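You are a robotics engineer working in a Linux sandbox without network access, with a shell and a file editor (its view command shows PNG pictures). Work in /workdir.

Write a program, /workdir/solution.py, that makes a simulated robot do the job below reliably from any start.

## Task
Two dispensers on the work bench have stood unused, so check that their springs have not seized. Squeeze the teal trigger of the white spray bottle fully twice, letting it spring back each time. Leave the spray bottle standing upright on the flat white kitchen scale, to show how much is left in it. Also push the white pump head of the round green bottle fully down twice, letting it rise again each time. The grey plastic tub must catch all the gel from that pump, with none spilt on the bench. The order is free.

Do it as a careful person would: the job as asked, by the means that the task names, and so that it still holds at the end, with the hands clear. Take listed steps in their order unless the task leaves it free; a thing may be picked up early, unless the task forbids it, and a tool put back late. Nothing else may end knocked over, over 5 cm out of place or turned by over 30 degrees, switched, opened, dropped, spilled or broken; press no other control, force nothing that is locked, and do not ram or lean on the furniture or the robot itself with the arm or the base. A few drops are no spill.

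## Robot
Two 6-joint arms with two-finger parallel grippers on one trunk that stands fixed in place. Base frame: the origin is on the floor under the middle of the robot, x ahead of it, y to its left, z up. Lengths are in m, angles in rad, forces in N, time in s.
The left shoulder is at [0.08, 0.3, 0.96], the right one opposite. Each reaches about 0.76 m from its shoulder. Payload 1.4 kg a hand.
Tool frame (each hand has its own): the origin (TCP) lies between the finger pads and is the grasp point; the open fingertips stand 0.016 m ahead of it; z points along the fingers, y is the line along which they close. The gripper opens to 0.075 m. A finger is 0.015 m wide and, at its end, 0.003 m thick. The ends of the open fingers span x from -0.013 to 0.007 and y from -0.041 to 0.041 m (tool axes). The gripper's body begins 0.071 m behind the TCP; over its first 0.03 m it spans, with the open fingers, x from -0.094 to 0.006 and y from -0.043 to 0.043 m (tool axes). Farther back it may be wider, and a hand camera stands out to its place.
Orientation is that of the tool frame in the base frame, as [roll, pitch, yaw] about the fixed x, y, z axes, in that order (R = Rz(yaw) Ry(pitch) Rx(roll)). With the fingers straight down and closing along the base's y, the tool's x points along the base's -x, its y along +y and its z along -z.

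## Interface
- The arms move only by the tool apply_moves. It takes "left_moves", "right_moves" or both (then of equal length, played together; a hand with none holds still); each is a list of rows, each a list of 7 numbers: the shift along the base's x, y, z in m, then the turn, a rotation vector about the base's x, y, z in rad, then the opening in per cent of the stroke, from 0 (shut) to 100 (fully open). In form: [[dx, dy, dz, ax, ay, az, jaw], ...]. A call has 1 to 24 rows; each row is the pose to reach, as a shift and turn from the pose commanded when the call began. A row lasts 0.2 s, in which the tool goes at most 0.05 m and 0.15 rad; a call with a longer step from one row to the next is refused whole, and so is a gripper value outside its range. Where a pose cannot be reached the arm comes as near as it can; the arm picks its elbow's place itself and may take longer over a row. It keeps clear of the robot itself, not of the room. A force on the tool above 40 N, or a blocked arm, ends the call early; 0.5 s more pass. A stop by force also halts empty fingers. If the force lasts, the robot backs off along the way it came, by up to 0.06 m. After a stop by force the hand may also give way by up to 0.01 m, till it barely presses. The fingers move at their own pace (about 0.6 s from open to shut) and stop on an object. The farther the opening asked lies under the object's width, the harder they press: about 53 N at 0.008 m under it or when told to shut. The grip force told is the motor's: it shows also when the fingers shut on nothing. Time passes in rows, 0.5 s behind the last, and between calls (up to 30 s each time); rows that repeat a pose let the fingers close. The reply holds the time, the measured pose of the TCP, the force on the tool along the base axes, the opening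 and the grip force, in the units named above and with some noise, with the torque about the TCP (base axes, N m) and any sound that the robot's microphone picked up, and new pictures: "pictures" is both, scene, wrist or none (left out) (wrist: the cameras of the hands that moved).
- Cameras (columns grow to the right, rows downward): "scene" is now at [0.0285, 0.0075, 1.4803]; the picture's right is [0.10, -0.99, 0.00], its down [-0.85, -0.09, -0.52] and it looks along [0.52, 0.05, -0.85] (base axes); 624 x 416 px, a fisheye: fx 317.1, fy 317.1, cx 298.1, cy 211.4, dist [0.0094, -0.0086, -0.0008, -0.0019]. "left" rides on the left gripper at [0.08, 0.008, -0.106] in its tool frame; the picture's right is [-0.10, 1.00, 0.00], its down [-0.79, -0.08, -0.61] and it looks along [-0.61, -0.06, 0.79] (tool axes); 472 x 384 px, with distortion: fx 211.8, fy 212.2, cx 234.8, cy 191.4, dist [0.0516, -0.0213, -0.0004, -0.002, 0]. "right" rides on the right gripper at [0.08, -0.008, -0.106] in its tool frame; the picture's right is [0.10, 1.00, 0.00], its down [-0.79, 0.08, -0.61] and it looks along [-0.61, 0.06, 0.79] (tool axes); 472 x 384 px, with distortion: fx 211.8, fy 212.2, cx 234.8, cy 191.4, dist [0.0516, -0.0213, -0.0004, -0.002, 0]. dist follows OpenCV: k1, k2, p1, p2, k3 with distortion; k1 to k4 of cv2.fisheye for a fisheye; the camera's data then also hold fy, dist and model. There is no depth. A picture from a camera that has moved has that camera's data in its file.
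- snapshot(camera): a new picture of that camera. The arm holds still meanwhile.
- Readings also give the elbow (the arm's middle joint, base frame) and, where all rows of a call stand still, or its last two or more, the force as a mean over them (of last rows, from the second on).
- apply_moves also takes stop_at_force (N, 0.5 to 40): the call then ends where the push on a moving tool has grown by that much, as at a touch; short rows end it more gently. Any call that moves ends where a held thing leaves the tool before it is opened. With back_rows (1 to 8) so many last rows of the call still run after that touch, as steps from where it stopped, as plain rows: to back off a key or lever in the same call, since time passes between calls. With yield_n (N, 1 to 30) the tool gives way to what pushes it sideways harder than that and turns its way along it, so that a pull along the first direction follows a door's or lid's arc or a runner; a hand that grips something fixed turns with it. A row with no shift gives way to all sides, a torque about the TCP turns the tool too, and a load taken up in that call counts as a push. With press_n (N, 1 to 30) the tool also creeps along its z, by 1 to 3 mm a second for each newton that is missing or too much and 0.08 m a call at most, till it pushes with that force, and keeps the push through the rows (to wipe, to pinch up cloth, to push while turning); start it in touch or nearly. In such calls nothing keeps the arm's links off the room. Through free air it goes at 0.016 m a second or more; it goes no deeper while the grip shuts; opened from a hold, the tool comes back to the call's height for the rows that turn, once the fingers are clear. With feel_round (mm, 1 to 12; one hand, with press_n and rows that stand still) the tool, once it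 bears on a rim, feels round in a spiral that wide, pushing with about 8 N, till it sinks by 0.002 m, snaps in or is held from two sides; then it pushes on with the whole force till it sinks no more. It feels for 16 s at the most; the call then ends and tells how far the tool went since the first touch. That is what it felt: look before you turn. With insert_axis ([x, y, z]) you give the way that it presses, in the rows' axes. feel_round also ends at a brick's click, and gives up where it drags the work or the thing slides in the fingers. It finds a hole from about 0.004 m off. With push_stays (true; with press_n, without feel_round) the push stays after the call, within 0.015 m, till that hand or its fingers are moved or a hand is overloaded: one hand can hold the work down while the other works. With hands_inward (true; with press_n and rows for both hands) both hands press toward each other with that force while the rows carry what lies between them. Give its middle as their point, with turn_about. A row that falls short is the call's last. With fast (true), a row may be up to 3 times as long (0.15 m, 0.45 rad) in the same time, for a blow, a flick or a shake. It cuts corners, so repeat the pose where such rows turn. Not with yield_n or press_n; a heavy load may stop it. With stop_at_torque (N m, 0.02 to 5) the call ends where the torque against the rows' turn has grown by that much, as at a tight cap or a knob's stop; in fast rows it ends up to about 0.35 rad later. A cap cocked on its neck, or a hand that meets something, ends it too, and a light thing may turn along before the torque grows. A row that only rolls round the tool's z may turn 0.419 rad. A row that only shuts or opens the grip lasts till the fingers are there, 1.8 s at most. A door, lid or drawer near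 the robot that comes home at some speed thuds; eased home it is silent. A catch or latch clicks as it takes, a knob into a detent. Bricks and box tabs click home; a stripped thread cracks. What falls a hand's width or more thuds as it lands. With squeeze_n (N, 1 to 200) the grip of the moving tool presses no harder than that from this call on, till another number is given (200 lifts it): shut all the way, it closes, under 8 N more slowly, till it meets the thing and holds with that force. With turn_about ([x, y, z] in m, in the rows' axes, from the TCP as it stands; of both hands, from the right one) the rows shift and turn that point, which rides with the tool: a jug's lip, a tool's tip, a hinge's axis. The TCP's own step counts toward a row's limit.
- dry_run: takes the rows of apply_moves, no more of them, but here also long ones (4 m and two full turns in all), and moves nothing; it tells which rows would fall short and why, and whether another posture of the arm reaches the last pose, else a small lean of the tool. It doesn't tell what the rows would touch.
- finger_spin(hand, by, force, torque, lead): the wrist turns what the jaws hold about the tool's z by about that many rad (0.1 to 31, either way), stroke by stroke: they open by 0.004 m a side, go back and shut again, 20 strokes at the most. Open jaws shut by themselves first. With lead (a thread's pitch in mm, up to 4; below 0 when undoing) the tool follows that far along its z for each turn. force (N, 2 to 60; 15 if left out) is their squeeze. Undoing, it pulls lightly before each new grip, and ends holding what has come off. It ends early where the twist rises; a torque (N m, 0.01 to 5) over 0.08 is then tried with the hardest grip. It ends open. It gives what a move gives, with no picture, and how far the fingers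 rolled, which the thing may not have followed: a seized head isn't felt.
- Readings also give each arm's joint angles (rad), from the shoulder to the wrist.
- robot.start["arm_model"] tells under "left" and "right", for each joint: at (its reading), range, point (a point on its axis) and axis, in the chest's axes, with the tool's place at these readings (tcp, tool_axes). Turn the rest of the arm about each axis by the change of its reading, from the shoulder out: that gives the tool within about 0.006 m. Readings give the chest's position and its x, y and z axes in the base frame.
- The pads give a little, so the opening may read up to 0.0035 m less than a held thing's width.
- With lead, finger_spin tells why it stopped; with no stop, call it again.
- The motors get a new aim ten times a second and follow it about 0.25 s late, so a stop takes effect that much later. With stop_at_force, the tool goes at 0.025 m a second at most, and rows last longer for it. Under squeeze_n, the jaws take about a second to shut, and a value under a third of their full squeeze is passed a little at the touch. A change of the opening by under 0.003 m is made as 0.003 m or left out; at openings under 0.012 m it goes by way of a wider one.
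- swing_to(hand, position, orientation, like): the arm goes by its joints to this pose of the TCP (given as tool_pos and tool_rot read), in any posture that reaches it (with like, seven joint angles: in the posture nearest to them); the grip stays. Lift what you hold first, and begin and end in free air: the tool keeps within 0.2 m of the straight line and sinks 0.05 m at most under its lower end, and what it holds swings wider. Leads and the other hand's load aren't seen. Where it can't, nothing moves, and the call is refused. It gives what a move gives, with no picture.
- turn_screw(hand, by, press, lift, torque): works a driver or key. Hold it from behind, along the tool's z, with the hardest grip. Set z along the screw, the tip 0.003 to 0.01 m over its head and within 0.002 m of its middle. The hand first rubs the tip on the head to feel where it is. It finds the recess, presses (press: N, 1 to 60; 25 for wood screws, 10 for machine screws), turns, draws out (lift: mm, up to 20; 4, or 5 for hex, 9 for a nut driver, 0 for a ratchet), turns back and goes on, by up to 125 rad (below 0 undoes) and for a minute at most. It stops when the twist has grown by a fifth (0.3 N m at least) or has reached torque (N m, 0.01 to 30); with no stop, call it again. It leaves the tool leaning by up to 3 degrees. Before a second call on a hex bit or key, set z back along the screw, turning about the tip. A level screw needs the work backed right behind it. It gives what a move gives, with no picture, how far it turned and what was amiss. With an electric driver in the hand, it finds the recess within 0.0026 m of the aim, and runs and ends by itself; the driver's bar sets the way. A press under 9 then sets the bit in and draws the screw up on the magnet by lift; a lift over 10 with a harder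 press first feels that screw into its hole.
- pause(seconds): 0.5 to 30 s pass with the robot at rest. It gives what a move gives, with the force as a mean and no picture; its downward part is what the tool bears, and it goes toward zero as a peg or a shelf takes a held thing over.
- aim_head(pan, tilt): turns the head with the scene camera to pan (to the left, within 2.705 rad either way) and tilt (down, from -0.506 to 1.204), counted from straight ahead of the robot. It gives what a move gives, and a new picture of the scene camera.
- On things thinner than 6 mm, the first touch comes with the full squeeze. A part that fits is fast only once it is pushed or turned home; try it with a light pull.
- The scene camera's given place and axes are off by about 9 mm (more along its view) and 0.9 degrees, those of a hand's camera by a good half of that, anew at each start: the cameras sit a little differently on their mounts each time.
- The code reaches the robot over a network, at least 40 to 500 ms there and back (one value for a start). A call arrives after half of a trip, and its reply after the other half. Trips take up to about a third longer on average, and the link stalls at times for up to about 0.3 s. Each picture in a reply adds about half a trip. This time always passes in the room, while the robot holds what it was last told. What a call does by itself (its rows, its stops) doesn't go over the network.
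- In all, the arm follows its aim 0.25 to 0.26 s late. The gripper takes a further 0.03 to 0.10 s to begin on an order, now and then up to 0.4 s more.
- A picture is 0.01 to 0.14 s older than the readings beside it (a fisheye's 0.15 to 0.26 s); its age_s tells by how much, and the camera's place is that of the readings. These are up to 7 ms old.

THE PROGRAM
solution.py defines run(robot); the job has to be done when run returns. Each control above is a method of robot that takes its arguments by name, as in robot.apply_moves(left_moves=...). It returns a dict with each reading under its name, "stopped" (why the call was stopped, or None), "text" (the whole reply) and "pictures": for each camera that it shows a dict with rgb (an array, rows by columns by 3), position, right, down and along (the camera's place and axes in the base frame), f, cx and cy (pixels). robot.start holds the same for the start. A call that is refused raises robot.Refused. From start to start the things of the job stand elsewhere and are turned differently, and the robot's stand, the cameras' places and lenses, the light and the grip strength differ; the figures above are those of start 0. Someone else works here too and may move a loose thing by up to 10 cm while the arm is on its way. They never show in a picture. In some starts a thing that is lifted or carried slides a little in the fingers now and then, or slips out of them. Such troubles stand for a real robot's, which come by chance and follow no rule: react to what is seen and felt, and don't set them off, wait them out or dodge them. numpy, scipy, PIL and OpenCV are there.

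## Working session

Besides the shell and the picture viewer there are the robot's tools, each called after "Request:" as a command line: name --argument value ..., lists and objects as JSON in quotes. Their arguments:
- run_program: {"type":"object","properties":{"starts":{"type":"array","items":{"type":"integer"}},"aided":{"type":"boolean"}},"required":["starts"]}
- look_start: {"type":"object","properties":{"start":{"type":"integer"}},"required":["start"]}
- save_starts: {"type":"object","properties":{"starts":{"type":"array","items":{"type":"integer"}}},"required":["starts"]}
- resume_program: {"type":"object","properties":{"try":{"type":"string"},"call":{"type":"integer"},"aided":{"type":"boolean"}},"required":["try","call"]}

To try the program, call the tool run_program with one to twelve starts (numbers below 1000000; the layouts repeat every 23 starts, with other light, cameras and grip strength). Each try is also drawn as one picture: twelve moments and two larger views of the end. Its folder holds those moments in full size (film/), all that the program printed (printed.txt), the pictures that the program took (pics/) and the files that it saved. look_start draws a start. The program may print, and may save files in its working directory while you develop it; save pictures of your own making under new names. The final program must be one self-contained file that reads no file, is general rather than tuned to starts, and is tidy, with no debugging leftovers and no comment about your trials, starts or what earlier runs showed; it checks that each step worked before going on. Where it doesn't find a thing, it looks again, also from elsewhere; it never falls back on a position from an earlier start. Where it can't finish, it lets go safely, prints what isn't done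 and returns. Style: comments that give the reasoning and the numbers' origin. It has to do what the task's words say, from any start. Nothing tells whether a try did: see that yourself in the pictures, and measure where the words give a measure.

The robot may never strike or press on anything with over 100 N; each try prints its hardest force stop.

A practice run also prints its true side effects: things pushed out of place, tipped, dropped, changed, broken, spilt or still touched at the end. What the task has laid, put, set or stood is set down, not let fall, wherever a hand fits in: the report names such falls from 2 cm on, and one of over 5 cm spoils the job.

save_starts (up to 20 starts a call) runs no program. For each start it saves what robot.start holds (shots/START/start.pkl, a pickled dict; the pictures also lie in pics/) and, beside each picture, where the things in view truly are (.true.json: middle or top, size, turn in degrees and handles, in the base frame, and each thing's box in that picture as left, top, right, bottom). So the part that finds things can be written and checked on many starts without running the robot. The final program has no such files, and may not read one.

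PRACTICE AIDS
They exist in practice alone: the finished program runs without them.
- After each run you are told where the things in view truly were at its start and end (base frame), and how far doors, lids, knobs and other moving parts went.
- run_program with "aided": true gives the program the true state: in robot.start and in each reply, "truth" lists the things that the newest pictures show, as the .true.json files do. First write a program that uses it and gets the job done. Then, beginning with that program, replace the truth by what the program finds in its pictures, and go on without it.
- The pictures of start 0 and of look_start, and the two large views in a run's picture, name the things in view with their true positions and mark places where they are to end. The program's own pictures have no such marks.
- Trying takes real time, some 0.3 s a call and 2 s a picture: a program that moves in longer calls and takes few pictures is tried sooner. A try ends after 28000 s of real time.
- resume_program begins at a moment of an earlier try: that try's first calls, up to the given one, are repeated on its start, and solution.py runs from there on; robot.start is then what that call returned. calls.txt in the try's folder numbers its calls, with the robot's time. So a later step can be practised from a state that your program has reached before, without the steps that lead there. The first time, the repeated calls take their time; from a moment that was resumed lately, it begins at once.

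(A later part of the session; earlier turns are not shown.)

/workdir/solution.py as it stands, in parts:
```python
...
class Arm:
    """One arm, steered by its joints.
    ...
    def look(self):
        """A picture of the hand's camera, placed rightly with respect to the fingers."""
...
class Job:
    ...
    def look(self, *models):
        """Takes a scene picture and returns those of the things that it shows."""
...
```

View /workdir/runs/068_start533/film.png

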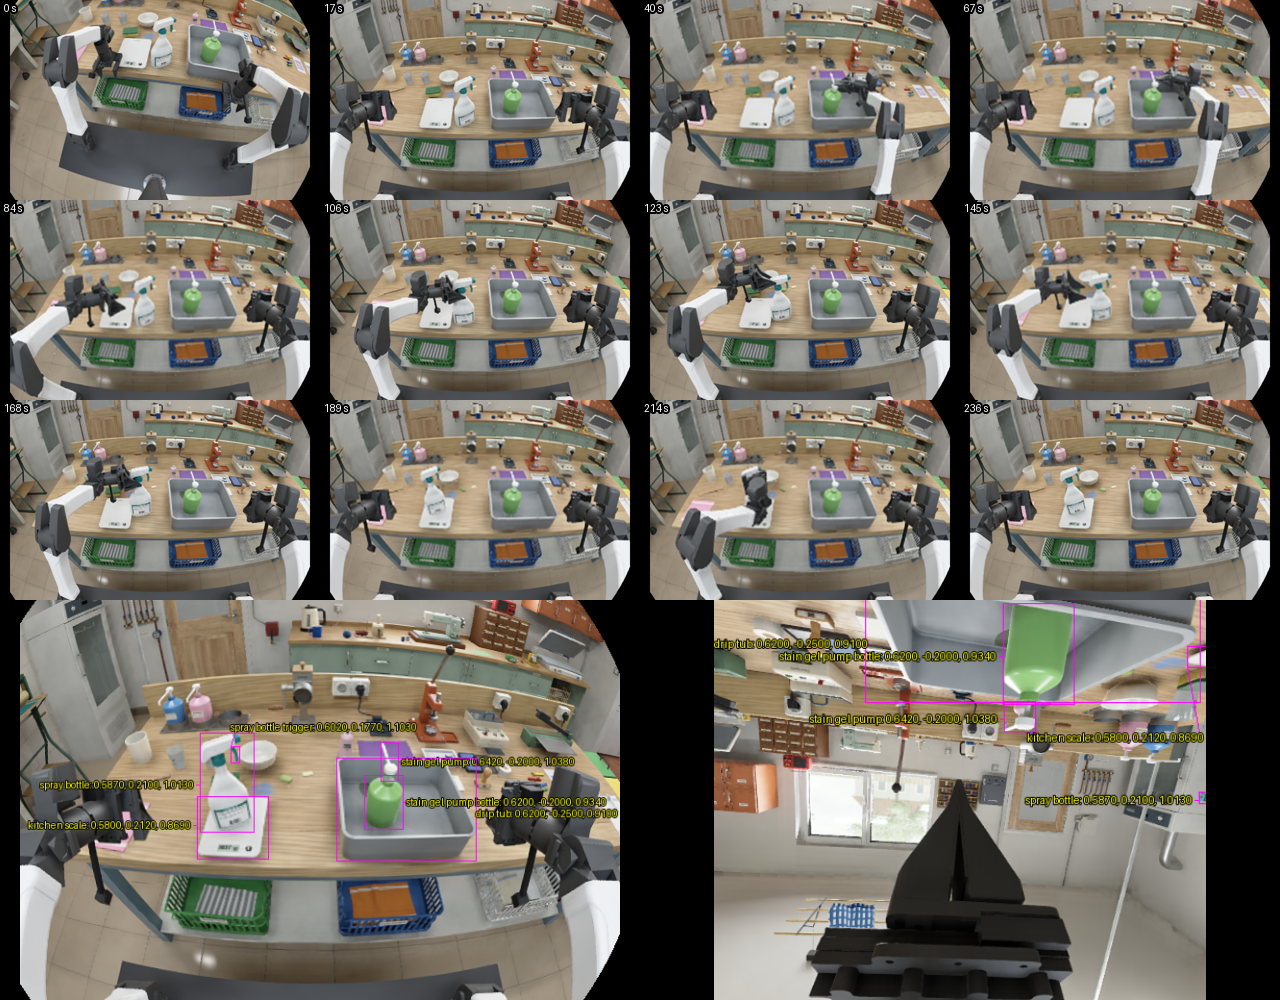

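Request:
run_program --starts '[542,543,544,545,546,547,548,549,550,551,552]' --aided false

```text
start 542: the program ran to its end; ended at 153 s after 110 calls; force stops 0; side effects: none; picture: runs/069_start542/film.png
truly, at the start (base frame, m): spray bottle trigger middle [0.446, 0.012, 1.085], turned to -0.0 degrees (shut 0.0, open 20.0); spray bottle middle [0.448, 0.049, 0.995], turned 88.0 degrees; kitchen scale pan top [0.498, 0.26, 0.878], turned -90.0 degrees; stain gel pump middle [0.542, -0.15, 1.038], slid to -0.0 (shut 0.0, open 0.013); drip tub middle [0.52, -0.2, 0.91], turned 90.0 degrees; kitchen scale middle [0.48, 0.26, 0.869], turned -90.0 degrees; stain gel pump bottle middle [0.52, -0.15, 0.934], turned 90.0 degrees; sponge middle [0.65, 0.32, 0.876]; rubber stamp middle [0.67, -0.56, 0.899], turned -90.0 degrees; soap end middle [0.68, 0.13, 0.867], turned 60.0 degrees; button blank middle [0.795, -0.436, 0.868], turned 90.0 degrees; face cloth middle [0.48, 0.679, 0.863], its own corners [[0.571, 0.572, 0.863], [0.588, 0.768, 0.863], [0.392, 0.783, 0.863], [0.372, 0.59, 0.864]], 100% lying open; button blank dish middle [0.81, -0.44, 0.867], turned -90.0 degrees; knitted wool mat middle [0.828, -0.228, 0.863], its own corners [[0.919, -0.325, 0.863], [0.911, -0.128, 0.863], [0.742, -0.133, 0.863], [0.75, -0.33, 0.863]], 100% lying open
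truly, at the end (base frame, m): spray bottle trigger middle [0.514, 0.225, 1.103], turned to -0.0 degrees (shut 0.0, open 20.0); spray bottle middle [0.498, 0.258, 1.013], turned 116.0 degrees; kitchen scale pan top [0.498, 0.26, 0.878], turned -90.0 degrees; stain gel pump middle [0.542, -0.15, 1.038], slid to -0.0 (shut 0.0, open 0.013); kitchen scale middle [0.48, 0.26, 0.869], turned -90.0 degrees; stain gel pump bottle middle [0.52, -0.15, 0.934], turned 90.0 degrees; drip tub middle [0.52, -0.2, 0.91], turned 90.0 degrees; sponge middle [0.65, 0.32, 0.876]; docket pad middle [0.67, -0.42, 0.864], turned -90.0 degrees
truly, parts that move: spray bottle trigger turns from 0 (shut) to 20 (open) degrees: -0 at the start, -0 to 20 on the way, -0 at the end; stain gel pump slides from 0 (shut) to 13 (open) mm: -0 at the start, -0 to 13 on the way, -0 at the end; kitchen scale tare button slides from 0 (shut) to 2 (open) mm: -0 at the start, -0 to -0 on the way, -0 at the end; bobble remover switch turns from 0 (shut) to 50 (open) degrees: -0 at the start, -0 to -0 on the way, -0 at the end
done

start 543: the program ran to its end; ended at 170 s after 121 calls; force stops 0; side effects: none; picture: runs/069_start543/film.png
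truly, at the start (base frame, m): spray bottle trigger middle [0.505, 0.064, 1.085], turned to -0.0 degrees (shut 0.0, open 20.0); spray bottle middle [0.498, 0.1, 0.995], turned 101.0 degrees; kitchen scale pan top [0.498, 0.26, 0.878], turned -90.0 degrees; stain gel pump middle [0.542, -0.15, 1.038], slid to -0.0 (shut 0.0, open 0.013); kitchen scale tare button middle [0.394, 0.205, 0.879], slid to -0.0 (shut 0.0, open 0.002); drip tub middle [0.52, -0.2, 0.91], turned 90.0 degrees; kitchen scale middle [0.48, 0.26, 0.869], turned -90.0 degrees; stain gel pump bottle middle [0.52, -0.15, 0.934], turned 90.0 degrees; sponge middle [0.65, 0.32, 0.876]; rubber stamp middle [0.67, -0.56, 0.899], turned -90.0 degrees; button blank middle [0.795, -0.436, 0.868], turned 90.0 degrees; face cloth middle [0.48, 0.679, 0.863], its own corners [[0.571, 0.572, 0.863], [0.588, 0.768, 0.863], [0.392, 0.783, 0.863], [0.372, 0.59, 0.864]], 100% lying open; button blank middle [0.79, -0.47, 0.868], turned 90.0 degrees; button blank dish middle [0.81, -0.44, 0.867], turned -90.0 degrees; knitted wool mat middle [0.828, -0.228, 0.863], its own corners [[0.919, -0.325, 0.863], [0.911, -0.128, 0.863], [0.742, -0.133, 0.863], [0.75, -0.33, 0.863]], 100% lying open
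truly, at the end (base frame, m): spray bottle trigger middle [0.507, 0.223, 1.103], turned to -0.0 degrees (shut 0.0, open 20.0); spray bottle middle [0.494, 0.257, 1.013], turned 111.0 degrees; stain gel pump middle [0.542, -0.15, 1.038], slid to -0.0 (shut 0.0, open 0.013); kitchen scale middle [0.48, 0.26, 0.869], turned -90.0 degrees; stain gel pump bottle middle [0.52, -0.15, 0.934], turned 90.0 degrees; drip tub middle [0.52, -0.2, 0.91], turned 90.0 degrees; sponge middle [0.65, 0.32, 0.876]; docket pad middle [0.67, -0.42, 0.864], turned -90.0 degrees
truly, parts that move: spray bottle trigger turns from 0 (shut) to 20 (open) degrees: -0 at the start, -0 to 20 on the way, -0 at the end; stain gel pump slides from 0 (shut) to 13 (open) mm: -0 at the start, -0 to 13 on the way, -0 at the end; kitchen scale tare button slides from 0 (shut) to 2 (open) mm: -0 at the start, -0 to -0 on the way, -0 at the end; bobble remover switch turns from 0 (shut) to 50 (open) degrees: -0 at the start, -0 to -0 on the way, -0 at the end
done

start 544: the program ran to its end; ended at 186 s after 122 calls; force stops 0; side effects: none; picture: runs/069_start544/film.png
truly, at the start (base frame, m): spray bottle trigger middle [0.407, 0.157, 1.085], turned to -0.0 degrees (shut 0.0, open 20.0); spray bottle middle [0.444, 0.156, 0.995], turned -2.0 degrees; stain gel pump middle [0.592, -0.1, 1.038], slid to -0.0 (shut 0.0, open 0.013); kitchen scale tare button middle [0.444, 0.255, 0.879], slid to -0.0 (shut 0.0, open 0.002); kitchen scale middle [0.53, 0.31, 0.869], turned -90.0 degrees; drip tub middle [0.57, -0.15, 0.91], turned 90.0 degrees; sponge middle [0.7, 0.37, 0.876]; stain gel pump bottle middle [0.57, -0.1, 0.934], turned 90.0 degrees; soap end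 middle [0.73, 0.18, 0.867], turned 60.0 degrees; enamel bowl middle [0.82, 0.28, 0.888], turned 90.0 degrees; docket pad middle [0.72, -0.37, 0.864], turned -90.0 degrees; dosing cup middle [0.82, 0.45, 0.898], turned -90.0 degrees; face cloth middle [0.53, 0.729, 0.863], its own corners [[0.621, 0.622, 0.863], [0.638, 0.818, 0.863], [0.442, 0.833, 0.863], [0.422, 0.64, 0.864]], 100% lying open
truly, at the end (base frame, m): spray bottle trigger middle [0.521, 0.339, 1.103], turned to -0.0 degrees (shut 0.0, open 20.0); spray bottle middle [0.546, 0.312, 1.013], turned -48.0 degrees; kitchen scale pan top [0.548, 0.31, 0.878], turned -90.0 degrees; stain gel pump middle [0.592, -0.1, 1.038], slid to -0.0 (shut 0.0, open 0.013); kitchen scale middle [0.53, 0.31, 0.869], turned -90.0 degrees; drip tub middle [0.57, -0.15, 0.91], turned 90.0 degrees; stain gel pump bottle middle [0.57, -0.1, 0.934], turned 90.0 degrees; sponge middle [0.7, 0.37, 0.876]
truly, parts that move: spray bottle trigger turns from 0 (shut) to 20 (open) degrees: -0 at the start, -0 to 20 on the way, -0 at the end; stain gel pump slides from 0 (shut) to 13 (open) mm: -0 at the start, -0 to 13 on the way, -0 at the end; kitchen scale tare button slides from 0 (shut) to 2 (open) mm: -0 at the start, -0 to -0 on the way, -0 at the end; bobble remover switch turns from 0 (shut) to 50 (open) degrees: -0 at the start, -0 to -0 on the way, -0 at the end
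done

start 545: the program ran to its end; ended at 225 s after 149 calls; force stops 0; side effects: none; picture: runs/069_start545/film.png
truly, at the start (base frame, m): spray bottle trigger middle [0.518, 0.175, 1.085], turned to -0.0 degrees (shut 0.0, open 20.0); spray bottle middle [0.534, 0.142, 0.995], turned -64.0 degrees; kitchen scale pan top [0.498, 0.31, 0.878], turned -90.0 degrees; stain gel pump middle [0.542, -0.1, 1.038], slid to -0.0 (shut 0.0, open 0.013); kitchen scale tare button middle [0.394, 0.255, 0.879], slid to -0.0 (shut 0.0, open 0.002); drip tub middle [0.52, -0.15, 0.91], turned 90.0 degrees; kitchen scale middle [0.48, 0.31, 0.869], turned -90.0 degrees; stain gel pump bottle middle [0.52, -0.1, 0.934], turned 90.0 degrees; sponge middle [0.65, 0.37, 0.876]; knitted wool mat middle [0.828, -0.178, 0.863], its own corners [[0.919, -0.275, 0.863], [0.911, -0.078, 0.863], [0.742, -0.083, 0.863], [0.75, -0.28, 0.863]], 100% lying open; soap end middle [0.71, 0.11, 0.863], turned 110.0 degrees; bobble remover middle [0.79, -0.02, 0.914], turned -90.0 degrees
truly, at the end (base frame, m): spray bottle trigger middle [0.471, 0.341, 1.103], turned to -0.0 degrees (shut 0.0, open 20.0); spray bottle middle [0.495, 0.313, 1.013], turned -49.0 degrees; kitchen scale pan top [0.498, 0.31, 0.878], turned -90.0 degrees; stain gel pump middle [0.542, -0.1, 1.038], slid to -0.0 (shut 0.0, open 0.013); kitchen scale middle [0.48, 0.31, 0.869], turned -90.0 degrees; drip tub middle [0.52, -0.15, 0.91], turned 90.0 degrees; stain gel pump bottle middle [0.52, -0.1, 0.934], turned 90.0 degrees; sponge middle [0.65, 0.37, 0.876]; docket pad middle [0.67, -0.37, 0.864], turned -90.0 degrees; rubber stamp middle [0.67, -0.51, 0.899], turned -90.0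 degrees; soap end middle [0.68, 0.18, 0.867], turned 60.0 degrees
truly, parts that move: spray bottle trigger turns from 0 (shut) to 20 (open) degrees: -0 at the start, -0 to 20 on the way, -0 at the end; stain gel pump slides from 0 (shut) to 13 (open) mm: -0 at the start, -0 to 13 on the way, -0 at the end; kitchen scale tare button slides from 0 (shut) to 2 (open) mm: -0 at the start, -0 to -0 on the way, -0 at the end; bobble remover switch turns from 0 (shut) to 50 (open) degrees: -0 at the start, -0 to -0 on the way, -0 at the end
setback: the spray bottle slides in the fingers
done

start 546: the program ran to its end; ended at 187 s after 136 calls; force stops 0; side effects: none; picture: runs/069_start546/film.png
truly, at the start (base frame, m): spray bottle trigger middle [0.385, 0.101, 1.085], turned to -0.0 degrees (shut 0.0, open 20.0); spray bottle middle [0.418, 0.118, 0.995], turned 28.0 degrees; kitchen scale pan top [0.498, 0.31, 0.878], turned -90.0 degrees; stain gel pump middle [0.542, -0.1, 1.038], slid to -0.0 (shut 0.0, open 0.013); kitchen scale tare button middle [0.394, 0.255, 0.879], slid to -0.0 (shut 0.0, open 0.002); drip tub middle [0.52, -0.15, 0.91], turned 90.0 degrees; kitchen scale middle [0.48, 0.31, 0.869], turned -90.0 degrees; stain gel pump bottle middle [0.52, -0.1, 0.934], turned 90.0 degrees; sponge middle [0.65, 0.37, 0.876]; soap end middle [0.68, 0.18, 0.867], turned 60.0 degrees; knitted wool mat middle [0.828, -0.178, 0.863], its own corners [[0.919, -0.275, 0.863], [0.911, -0.078, 0.863], [0.742, -0.083, 0.863], [0.75, -0.28, 0.863]], 100% lying open; bobble remover middle [0.79, -0.02, 0.914], turned -90.0 degrees; soap end middle [0.71, 0.11, 0.863], turned 110.0 degrees
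truly, at the end (base frame, m): spray bottle trigger middle [0.469, 0.276, 1.103], turned to -0.0 degrees (shut 0.0, open 20.0); spray bottle middle [0.495, 0.302, 1.013], turned 44.0 degrees; stain gel pump middle [0.542, -0.1, 1.038], slid to -0.0 (shut 0.0, open 0.013); kitchen scale middle [0.48, 0.31, 0.869], turned -90.0 degrees; drip tub middle [0.52, -0.15, 0.91], turned 90.0 degrees; stain gel pump bottle middle [0.52, -0.1, 0.934], turned 90.0 degrees; sponge middle [0.65, 0.37, 0.876]; docket pad middle [0.67, -0.37, 0.864], turned -90.0 degrees; rubber stamp middle [0.67, -0.51, 0.899], turned -90.0 degrees; soap end middle [0.68, 0.18, 0.867], turned 60.0 degrees
truly, parts that move: spray bottle trigger turns from 0 (shut) to 20 (open) degrees: -0 at the start, -0 to 20 on the way, -0 at the end; stain gel pump slides from 0 (shut) to 13 (open) mm: -0 at the start, -0 to 13 on the way, -0 at the end; kitchen scale tare button slides from 0 (shut) to 2 (open) mm: -0 at the start, -0 to -0 on the way, -0 at the end; bobble remover switch turns from 0 (shut) to 50 (open) degrees: -0 at the start, -0 to -0 on the way, -0 at the end
done

start 547: the program ran to its end; ended at 233 s after 146 calls; force stops 0; side effects: none; picture: runs/069_start547/film.png
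truly, at the start (base frame, m): spray bottle trigger middle [0.457, -0.003, 1.085], turned to -0.0 degrees (shut 0.0, open 20.0); spray bottle middle [0.494, 0.0, 0.995], turned 5.0 degrees; kitchen scale pan top [0.548, 0.21, 0.878], turned -90.0 degrees; stain gel pump middle [0.592, -0.2, 1.038], slid to -0.0 (shut 0.0, open 0.013); kitchen scale tare button middle [0.444, 0.155, 0.879], slid to -0.0 (shut 0.0, open 0.002); kitchen scale middle [0.53, 0.21, 0.869], turned -90.0 degrees; drip tub middle [0.57, -0.25, 0.91], turned 90.0 degrees; stain gel pump bottle middle [0.57, -0.2, 0.934], turned 90.0 degrees; sponge middle [0.7, 0.27, 0.876]; face cloth middle [0.53, 0.629, 0.863], its own corners [[0.621, 0.522, 0.863], [0.638, 0.718, 0.863], [0.442, 0.733, 0.863], [0.422, 0.54, 0.864]], 100% lying open; soap end middle [0.73, 0.08, 0.867], turned 60.0 degrees; dosing cup middle [0.82, 0.35, 0.898], turned -90.0 degrees; enamel bowl middle [0.82, 0.18, 0.888], turned 90.0 degrees; stirring paddle middle [0.72, 0.6, 0.865], turned 110.0 degrees; docket pad middle [0.72, -0.47, 0.864], turned -90.0 degrees
truly, at the end (base frame, m): spray bottle trigger middle [0.516, 0.199, 1.103], turned to -0.0 degrees (shut 0.0, open 20.0); spray bottle middle [0.549, 0.214, 1.013], turned 25.0 degrees; stain gel pump middle [0.592, -0.2, 1.038], slid to -0.0 (shut 0.0, open 0.013); stain gel pump bottle middle [0.57, -0.2, 0.934], turned 90.0 degrees; kitchen scale middle [0.53, 0.21, 0.869], turned -90.0 degrees; drip tub middle [0.57, -0.25, 0.91], turned 90.0 degrees; sponge middle [0.7, 0.27, 0.876]; face cloth middle [0.53, 0.629, 0.863], its own corners [[0.621, 0.522, 0.863], [0.638, 0.718, 0.863], [0.442, 0.733, 0.863], [0.422, 0.54, 0.864]], 100% lying open
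truly, parts that move: spray bottle trigger turns from 0 (shut) to 20 (open) degrees: -0 at the start, -0 to 20 on the way, -0 at the end; stain gel pump slides from 0 (shut) to 13 (open) mm: -0 at the start, -0 to 13 on the way, -0 at the end; kitchen scale tare button slides from 0 (shut) to 2 (open) mm: -0 at the start, -0 to -0 on the way, -0 at the end; bobble remover switch turns from 0 (shut) to 50 (open) degrees: -0 at the start, -0 to -0 on the way, -0 at the end
done

start 548: the program ran to its end; ended at 191 s after 131 calls; force stops 0; side effects: none; picture: runs/069_start548/film.png
truly, at the start (base frame, m): spray bottle trigger middle [0.635, 0.103, 1.085], turned to -0.0 degrees (shut 0.0, open 20.0); spray bottle middle [0.612, 0.131, 0.995], turned 129.0 degrees; stain gel pump middle [0.592, -0.1, 1.038], slid to -0.0 (shut 0.0, open 0.013); kitchen scale tare button middle [0.444, 0.255, 0.879], slid to -0.0 (shut 0.0, open 0.002); kitchen scale middle [0.53, 0.31, 0.869], turned -90.0 degrees; drip tub middle [0.57, -0.15, 0.91], turned 90.0 degrees; sponge middle [0.7, 0.37, 0.876]; stain gel pump bottle middle [0.57, -0.1, 0.934], turned 90.0 degrees; docket pad middle [0.72, -0.37, 0.864], turned -90.0 degrees; enamel bowl middle [0.82, 0.28, 0.888], turned 90.0 degrees; dosing cup middle [0.82, 0.45, 0.898], turned -90.0 degrees; face cloth middle [0.53, 0.729, 0.863], its own corners [[0.621, 0.622, 0.863], [0.638, 0.818, 0.863], [0.442, 0.833, 0.863], [0.422, 0.64, 0.864]], 100% lying open
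truly, at the end (base frame, m): spray bottle trigger middle [0.562, 0.279, 1.103], turned to -0.0 degrees (shut 0.0, open 20.0); spray bottle middle [0.539, 0.308, 1.013], turned 129.0 degrees; stain gel pump middle [0.592, -0.1, 1.038], slid to -0.0 (shut 0.0, open 0.013); kitchen scale middle [0.53, 0.31, 0.869], turned -90.0 degrees; drip tub middle [0.57, -0.15, 0.91], turned 90.0 degrees; stain gel pump bottle middle [0.57, -0.1, 0.934], turned 90.0 degrees; sponge middle [0.7, 0.37, 0.876]
truly, parts that move: spray bottle trigger turns from 0 (shut) to 20 (open) degrees: -0 at the start, -0 to 20 on the way, -0 at the end; stain gel pump slides from 0 (shut) to 13 (open) mm: -0 at the start, -0 to 13 on the way, -0 at the end; kitchen scale tare button slides from 0 (shut) to 2 (open) mm: -0 at the start, -0 to -0 on the way, -0 at the end; bobble remover switch turns from 0 (shut) to 50 (open) degrees: -0 at the start, -0 to -0 on the way, -0 at the end
done

start 549: the program ran to its end; ended at 194 s after 116 calls; force stops 0; side effects: none; picture: runs/069_start549/film.png
truly, at the start (base frame, m): spray bottle trigger middle [0.476, 0.036, 1.085], turned to -0.0 degrees (shut 0.0, open 20.0); spray bottle middle [0.469, 0.072, 0.995], turned 102.0 degrees; kitchen scale pan top [0.548, 0.26, 0.878], turned -90.0 degrees; stain gel pump middle [0.592, -0.15, 1.038], slid to -0.0 (shut 0.0, open 0.013); kitchen scale middle [0.53, 0.26, 0.869], turned -90.0 degrees; drip tub middle [0.57, -0.2, 0.91], turned 90.0 degrees; sponge middle [0.7, 0.32, 0.876]; stain gel pump bottle middle [0.57, -0.15, 0.934], turned 90.0 degrees; enamel bowl middle [0.82, 0.23, 0.888], turned 90.0 degrees; docket pad middle [0.72, -0.42, 0.864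], turned -90.0 degrees; dosing cup middle [0.82, 0.4, 0.898], turned -90.0 degrees
truly, at the end (base frame, m): spray bottle trigger middle [0.56, 0.226, 1.103], turned to -0.0 degrees (shut 0.0, open 20.0); spray bottle middle [0.543, 0.259, 1.013], turned 118.0 degrees; kitchen scale pan top [0.548, 0.26, 0.878], turned -90.0 degrees; stain gel pump middle [0.592, -0.15, 1.038], slid to -0.0 (shut 0.0, open 0.013); kitchen scale middle [0.53, 0.26, 0.869], turned -90.0 degrees; stain gel pump bottle middle [0.57, -0.15, 0.934], turned 90.0 degrees; drip tub middle [0.57, -0.2, 0.91], turned 90.0 degrees; sponge middle [0.7, 0.32, 0.876]
truly, parts that move: spray bottle trigger turns from 0 (shut) to 20 (open) degrees: -0 at the start, -0 to 20 on the way, -0 at the end; stain gel pump slides from 0 (shut) to 13 (open) mm: -0 at the start, -0 to 13 on the way, -0 at the end; kitchen scale tare button slides from 0 (shut) to 2 (open) mm: -0 at the start, -0 to -0 on the way, -0 at the end; bobble remover switch turns from 0 (shut) to 50 (open) degrees: -0 at the start, -0 to -0 on the way, -0 at the end
done

start 550: the program ran to its end; ended at 164 s after 124 calls; force stops 0; side effects: none; picture: runs/069_start550/film.png
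truly, at the start (base frame, m): spray bottle middle [0.551, 0.112, 0.995], turned 176.0 degrees; kitchen scale pan top [0.548, 0.26, 0.878], turned -90.0 degrees; stain gel pump middle [0.592, -0.15, 1.038], slid to -0.0 (shut 0.0, open 0.013); kitchen scale tare button middle [0.444, 0.205, 0.879], slid to -0.0 (shut 0.0, open 0.002); kitchen scale middle [0.53, 0.26, 0.869], turned -90.0 degrees; drip tub middle [0.57, -0.2, 0.91], turned 90.0 degrees; sponge middle [0.7, 0.32, 0.876]; stain gel pump bottle middle [0.57, -0.15, 0.934], turned 90.0 degrees; soap end middle [0.73, 0.13, 0.867], turned 60.0 degrees; face cloth middle [0.53, 0.679, 0.863], its own corners [[0.621, 0.572, 0.863], [0.638, 0.768, 0.863], [0.442, 0.783, 0.863], [0.422, 0.59, 0.864]], 100% lying open; enamel bowl middle [0.82, 0.23, 0.888], turned 90.0 degrees; docket pad middle [0.72, -0.42, 0.864], turned -90.0 degrees; dosing cup middle [0.82, 0.4, 0.898], turned -90.0 degrees; soap end middle [0.76, 0.06, 0.863], turned 110.0 degrees
truly, at the end (base frame, m): spray bottle trigger middle [0.565, 0.226, 1.103], turned to -0.0 degrees (shut 0.0, open 20.0); spray bottle middle [0.546, 0.257, 1.013], turned 123.0 degrees; kitchen scale pan top [0.548, 0.26, 0.878], turned -90.0 degrees; stain gel pump middle [0.592, -0.15, 1.038], slid to -0.0 (shut 0.0, open 0.013); kitchen scale middle [0.53, 0.26, 0.869], turned -90.0 degrees; stain gel pump bottle middle [0.57, -0.15, 0.934], turned 90.0 degrees; drip tub middle [0.57, -0.2, 0.91], turned 90.0 degrees; sponge middle [0.7, 0.32, 0.876]
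truly, parts that move: stain gel pump slides from 0 (shut) to 13 (open) mm: -0 at the start, -0 to 13 on the way, -0 at the end; kitchen scale tare button slides from 0 (shut) to 2 (open) mm: -0 at the start, -0 to -0 on the way, -0 at the end; spray bottle trigger turns from 0 (shut) to 20 (open) degrees: -0 at the start, -0 to 20 on the way, -0 at the end; bobble remover switch turns from 0 (shut) to 50 (open) degrees: -0 at the start, -0 to -0 on the way, -0 at the end
done

start 551: the program ran to its end; ended at 201 s after 137 calls; force stops 0; side effects: none; picture: runs/069_start551/film.png
truly, at the start (base frame, m): spray bottle trigger middle [0.519, -0.019, 1.085], turned to -0.0 degrees (shut 0.0, open 20.0); spray bottle middle [0.49, 0.003, 0.995], turned 142.0 degrees; kitchen scale pan top [0.548, 0.21, 0.878], turned -90.0 degrees; stain gel pump middle [0.592, -0.2, 1.038], slid to -0.0 (shut 0.0, open 0.013); kitchen scale tare button middle [0.444, 0.155, 0.879], slid to -0.0 (shut 0.0, open 0.002); kitchen scale middle [0.53, 0.21, 0.869], turned -90.0 degrees; drip tub middle [0.57, -0.25, 0.91], turned 90.0 degrees; stain gel pump bottle middle [0.57, -0.2, 0.934], turned 90.0 degrees; sponge middle [0.7, 0.27, 0.876]; face cloth middle [0.53, 0.629, 0.863], its own corners [[0.621, 0.522, 0.863], [0.638, 0.718, 0.863], [0.442, 0.733, 0.863], [0.422, 0.54, 0.864]], 100% lying open; soap end middle [0.73, 0.08, 0.867], turned 60.0 degrees; dosing cup middle [0.82, 0.35, 0.898], turned -90.0 degrees; enamel bowl middle [0.82, 0.18, 0.888], turned 90.0 degrees; stirring paddle middle [0.72, 0.6, 0.865], turned 110.0 degrees; docket pad middle [0.72, -0.47, 0.864], turned -90.0 degrees
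truly, at the end (base frame, m): spray bottle trigger middle [0.554, 0.181, 1.103], turned to -0.0 degrees (shut 0.0, open 20.0); spray bottle middle [0.541, 0.215, 1.013], turned 111.0 degrees; kitchen scale pan top [0.548, 0.21, 0.878], turned -90.0 degrees; stain gel pump middle [0.592, -0.2, 1.038], slid to -0.0 (shut 0.0, open 0.013); stain gel pump bottle middle [0.57, -0.2, 0.934], turned 90.0 degrees; drip tub middle [0.57, -0.25, 0.91], turned 90.0 degrees; kitchen scale middle [0.53, 0.21, 0.869], turned -90.0 degrees; sponge middle [0.7, 0.27, 0.876]; face cloth middle [0.53, 0.629, 0.863], its own corners [[0.621, 0.522, 0.863], [0.638, 0.718, 0.863], [0.442, 0.733, 0.863], [0.422, 0.54, 0.864]], 100% lying open
truly, parts that move: spray bottle trigger turns from 0 (shut) to 20 (open) degrees: -0 at the start, -0 to 20 on the way, -0 at the end; stain gel pump slides from 0 (shut) to 13 (open) mm: -0 at the start, -0 to 13 on the way, -0 at the end; kitchen scale tare button slides from 0 (shut) to 2 (open) mm: -0 at the start, -0 to -0 on the way, -0 at the end; bobble remover switch turns from 0 (shut) to 50 (open) degrees: -0 at the start, -0 to -0 on the way, -0 at the end
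done

start 552: the program ran to its end; ended at 168 s after 124 calls; force stops 0; side effects: none; picture: runs/069_start552/film.png
truly, at the start (base frame, m): spray bottle trigger middle [0.504, 0.043, 1.085], turned to -0.0 degrees (shut 0.0, open 20.0); spray bottle middle [0.532, 0.066, 0.995], turned 39.0 degrees; kitchen scale pan top [0.548, 0.26, 0.878], turned -90.0 degrees; stain gel pump middle [0.592, -0.15, 1.038], slid to -0.0 (shut 0.0, open 0.013); kitchen scale tare button middle [0.444, 0.205, 0.879], slid to -0.0 (shut 0.0, open 0.002); kitchen scale middle [0.53, 0.26, 0.869], turned -90.0 degrees; drip tub middle [0.57, -0.2, 0.91], turned 90.0 degrees; sponge middle [0.7, 0.32, 0.876]; stain gel pump bottle middle [0.57, -0.15, 0.934], turned 90.0 degrees; soap end middle [0.73, 0.13, 0.867], turned 60.0 degrees; face cloth middle [0.53, 0.679, 0.863], its own corners [[0.621, 0.572, 0.863], [0.638, 0.768, 0.863], [0.442, 0.783, 0.863], [0.422, 0.59, 0.864]], 100% lying open; enamel bowl middle [0.82, 0.23, 0.888], turned 90.0 degrees; docket pad middle [0.72, -0.42, 0.864], turned -90.0 degrees; dosing cup middle [0.82, 0.4, 0.898], turned -90.0 degrees; soap end middle [0.76, 0.06, 0.863], turned 110.0 degrees
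truly, at the end (base frame, m): spray bottle trigger middle [0.511, 0.245, 1.103], turned to -0.0 degrees (shut 0.0, open 20.0); spray bottle middle [0.544, 0.262, 1.013], turned 28.0 degrees; stain gel pump middle [0.592, -0.15, 1.038], slid to -0.0 (shut 0.0, open 0.013); kitchen scale middle [0.53, 0.26, 0.869], turned -90.0 degrees; stain gel pump bottle middle [0.57, -0.15, 0.934], turned 90.0 degrees; drip tub middle [0.57, -0.2, 0.91], turned 90.0 degrees; sponge middle [0.7, 0.32, 0.876]
truly, parts that move: spray bottle trigger turns from 0 (shut) to 20 (open) degrees: -0 at the start, -0 to 20 on the way, -0 at the end; stain gel pump slides from 0 (shut) to 13 (open) mm: -0 at the start, -0 to 13 on the way, -0 at the end; kitchen scale tare button slides from 0 (shut) to 2 (open) mm: -0 at the start, -0 to -0 on the way, -0 at the end; bobble remover switch turns from 0 (shut) to 50 (open) degrees: -0 at the start, -0 to -0 on the way, -0 at the end
done
```

```bash
cd /workdir && ls runs/069_start547 runs/069_start547/pics | head -40; sed -n '30,48p;125,146p' runs/069_start547/calls.txt | cut -c1-260; cmp solution.py runs/069_start547/solution.py && cmp solution.py runs/068_start530/solution.py && echo same
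```

```text
runs/069_start547:
calls.txt
film
film.png
pics
printed.txt
solution.py

runs/069_start547/pics:
000_left.json
000_left.png
000_right.json
000_right.png
000_scene.json
000_scene.png
003_left.json
003_left.png
009_right.json
009_right.png
013_scene.json
013_scene.png
014_scene.json
014_scene.png
018_right.json
018_right.png
020_right.json
020_right.png
024_right.json
024_right.png
027_right.json
027_right.png
028_scene.json
028_scene.png
030_right.json
030_right.png
033_right.json
033_right.png
035_right.json
035_right.png
038_right.json
30 49.3 s snapshot
31 51.5 s apply_moves
32 51.9 s snapshot
33 55.2 s apply_moves
34 56.3 s apply_moves
35 57.4 s apply_moves
36 57.9 s snapshot
37 58.7 s snapshot
38 61.3 s apply_moves
39 61.7 s snapshot
40 64.0 s apply_moves
41 64.4 s snapshot
42 66.4 s apply_moves
43 66.8 s snapshot
44 68.9 s apply_moves
45 69.3 s snapshot
46 72.5 s apply_moves
47 74.2 s apply_moves
48 74.6 s snapshot
125 199.3 s apply_moves
126 201.4 s apply_moves
127 203.5 s apply_moves
128 203.8 s snapshot
129 205.8 s apply_moves
130 206.9 s apply_moves
131 207.3 s snapshot
132 208.9 s apply_moves
133 209.3 s snapshot
134 210.9 s apply_moves
135 211.9 s apply_moves
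136 212.3 s snapshot
137 214.9 s apply_moves
138 217.0 s apply_moves
139 219.1 s apply_moves
140 219.5 s snapshot
141 222.5 s apply_moves
142 228.2 s apply_moves
143 229.3 s apply_moves
144 230.4 s apply_moves
145 231.8 s aim_head
146 232.4 s snapshot
same
```

```bash
cd /workdir && for d in runs/068* runs/069*; do echo "$(basename $d) stops:$(grep -ci 'stop' $d/calls.txt) clicks:$(grep -ci click $d/calls.txt) thuds:$(grep -ci thud $d/calls.txt) | $(tr '\n' ';' < $d/printed.txt)"; done
```

```text
068_start530 stops:0 clicks:0 thuds:0 | done;
068_start531 stops:0 clicks:0 thuds:0 | done;
068_start532 stops:0 clicks:0 thuds:0 | done;
068_start533 stops:0 clicks:0 thuds:0 | setback: the spray bottle slides in the fingers;done;
068_start534 stops:0 clicks:0 thuds:0 | done;
068_start535 stops:0 clicks:0 thuds:0 | done;
068_start536 stops:0 clicks:0 thuds:0 | done;
068_start537 stops:0 clicks:0 thuds:0 | done;
068_start538 stops:0 clicks:0 thuds:0 | done;
068_start539 stops:0 clicks:0 thuds:0 | done;
068_start540 stops:0 clicks:0 thuds:0 | done;
068_start541 stops:0 clicks:0 thuds:0 | done;
069_start542 stops:0 clicks:0 thuds:0 | done;
069_start543 stops:0 clicks:0 thuds:0 | done;
069_start544 stops:0 clicks:0 thuds:0 | done;
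069_start545 stops:0 clicks:0 thuds:0 | setback: the spray bottle slides in the fingers;done;
069_start546 stops:0 clicks:0 thuds:0 | done;
069_start547 stops:0 clicks:0 thuds:0 | done;
069_start548 stops:0 clicks:0 thuds:0 | done;
069_start549 stops:0 clicks:0 thuds:0 | done;
069_start550 stops:0 clicks:0 thuds:0 | done;
069_start551 stops:0 clicks:0 thuds:0 | done;
069_start552 stops:0 clicks:0 thuds:0 | done;
```

```bash
cd /workdir && cat > dev/each.py <<'EOF'
_set_jaw=Arm.set_jaw
def set_jaw(self,opening,shift=np.zeros(3)):
    if self.side=='left' and opening==100 and 50<self.jaw<65 and 0.044<self.gap<0.056:
        self.look();print('squeeze jaw %d true %.1f deg'%(self.jaw,TRUTH['spray bottle trigger']['now']))
    _set_jaw(self,opening,shift)
Arm.set_jaw=set_jaw
_press2=Job.press
def press(self,pose,touch):
    print('before stroke true %.1f mm'%(1000*TRUTH['stain gel pump']['now']))
    _press2(self,pose,touch);print('stroke true %.1f mm'%(1000*TRUTH['stain gel pump']['now']))
Job.press=press
EOF
grep -n "TRUTH" dev/dbg.py | head; grep -n "^def run\|^_run\|^def _run" dev/dbg.py; cat src/[0-9]_*.py dev/dbg.py dev/each.py > solution.py && python -m py_compile solution.py
```

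```text
5:LOG=[];TRUTH={}
7:    return TRUTH.get(n)
27:                for t in (T['things'] if isinstance(T,dict) else T): TRUTH[t['name']]=t
83:_run=run
84:def run(robot):
```

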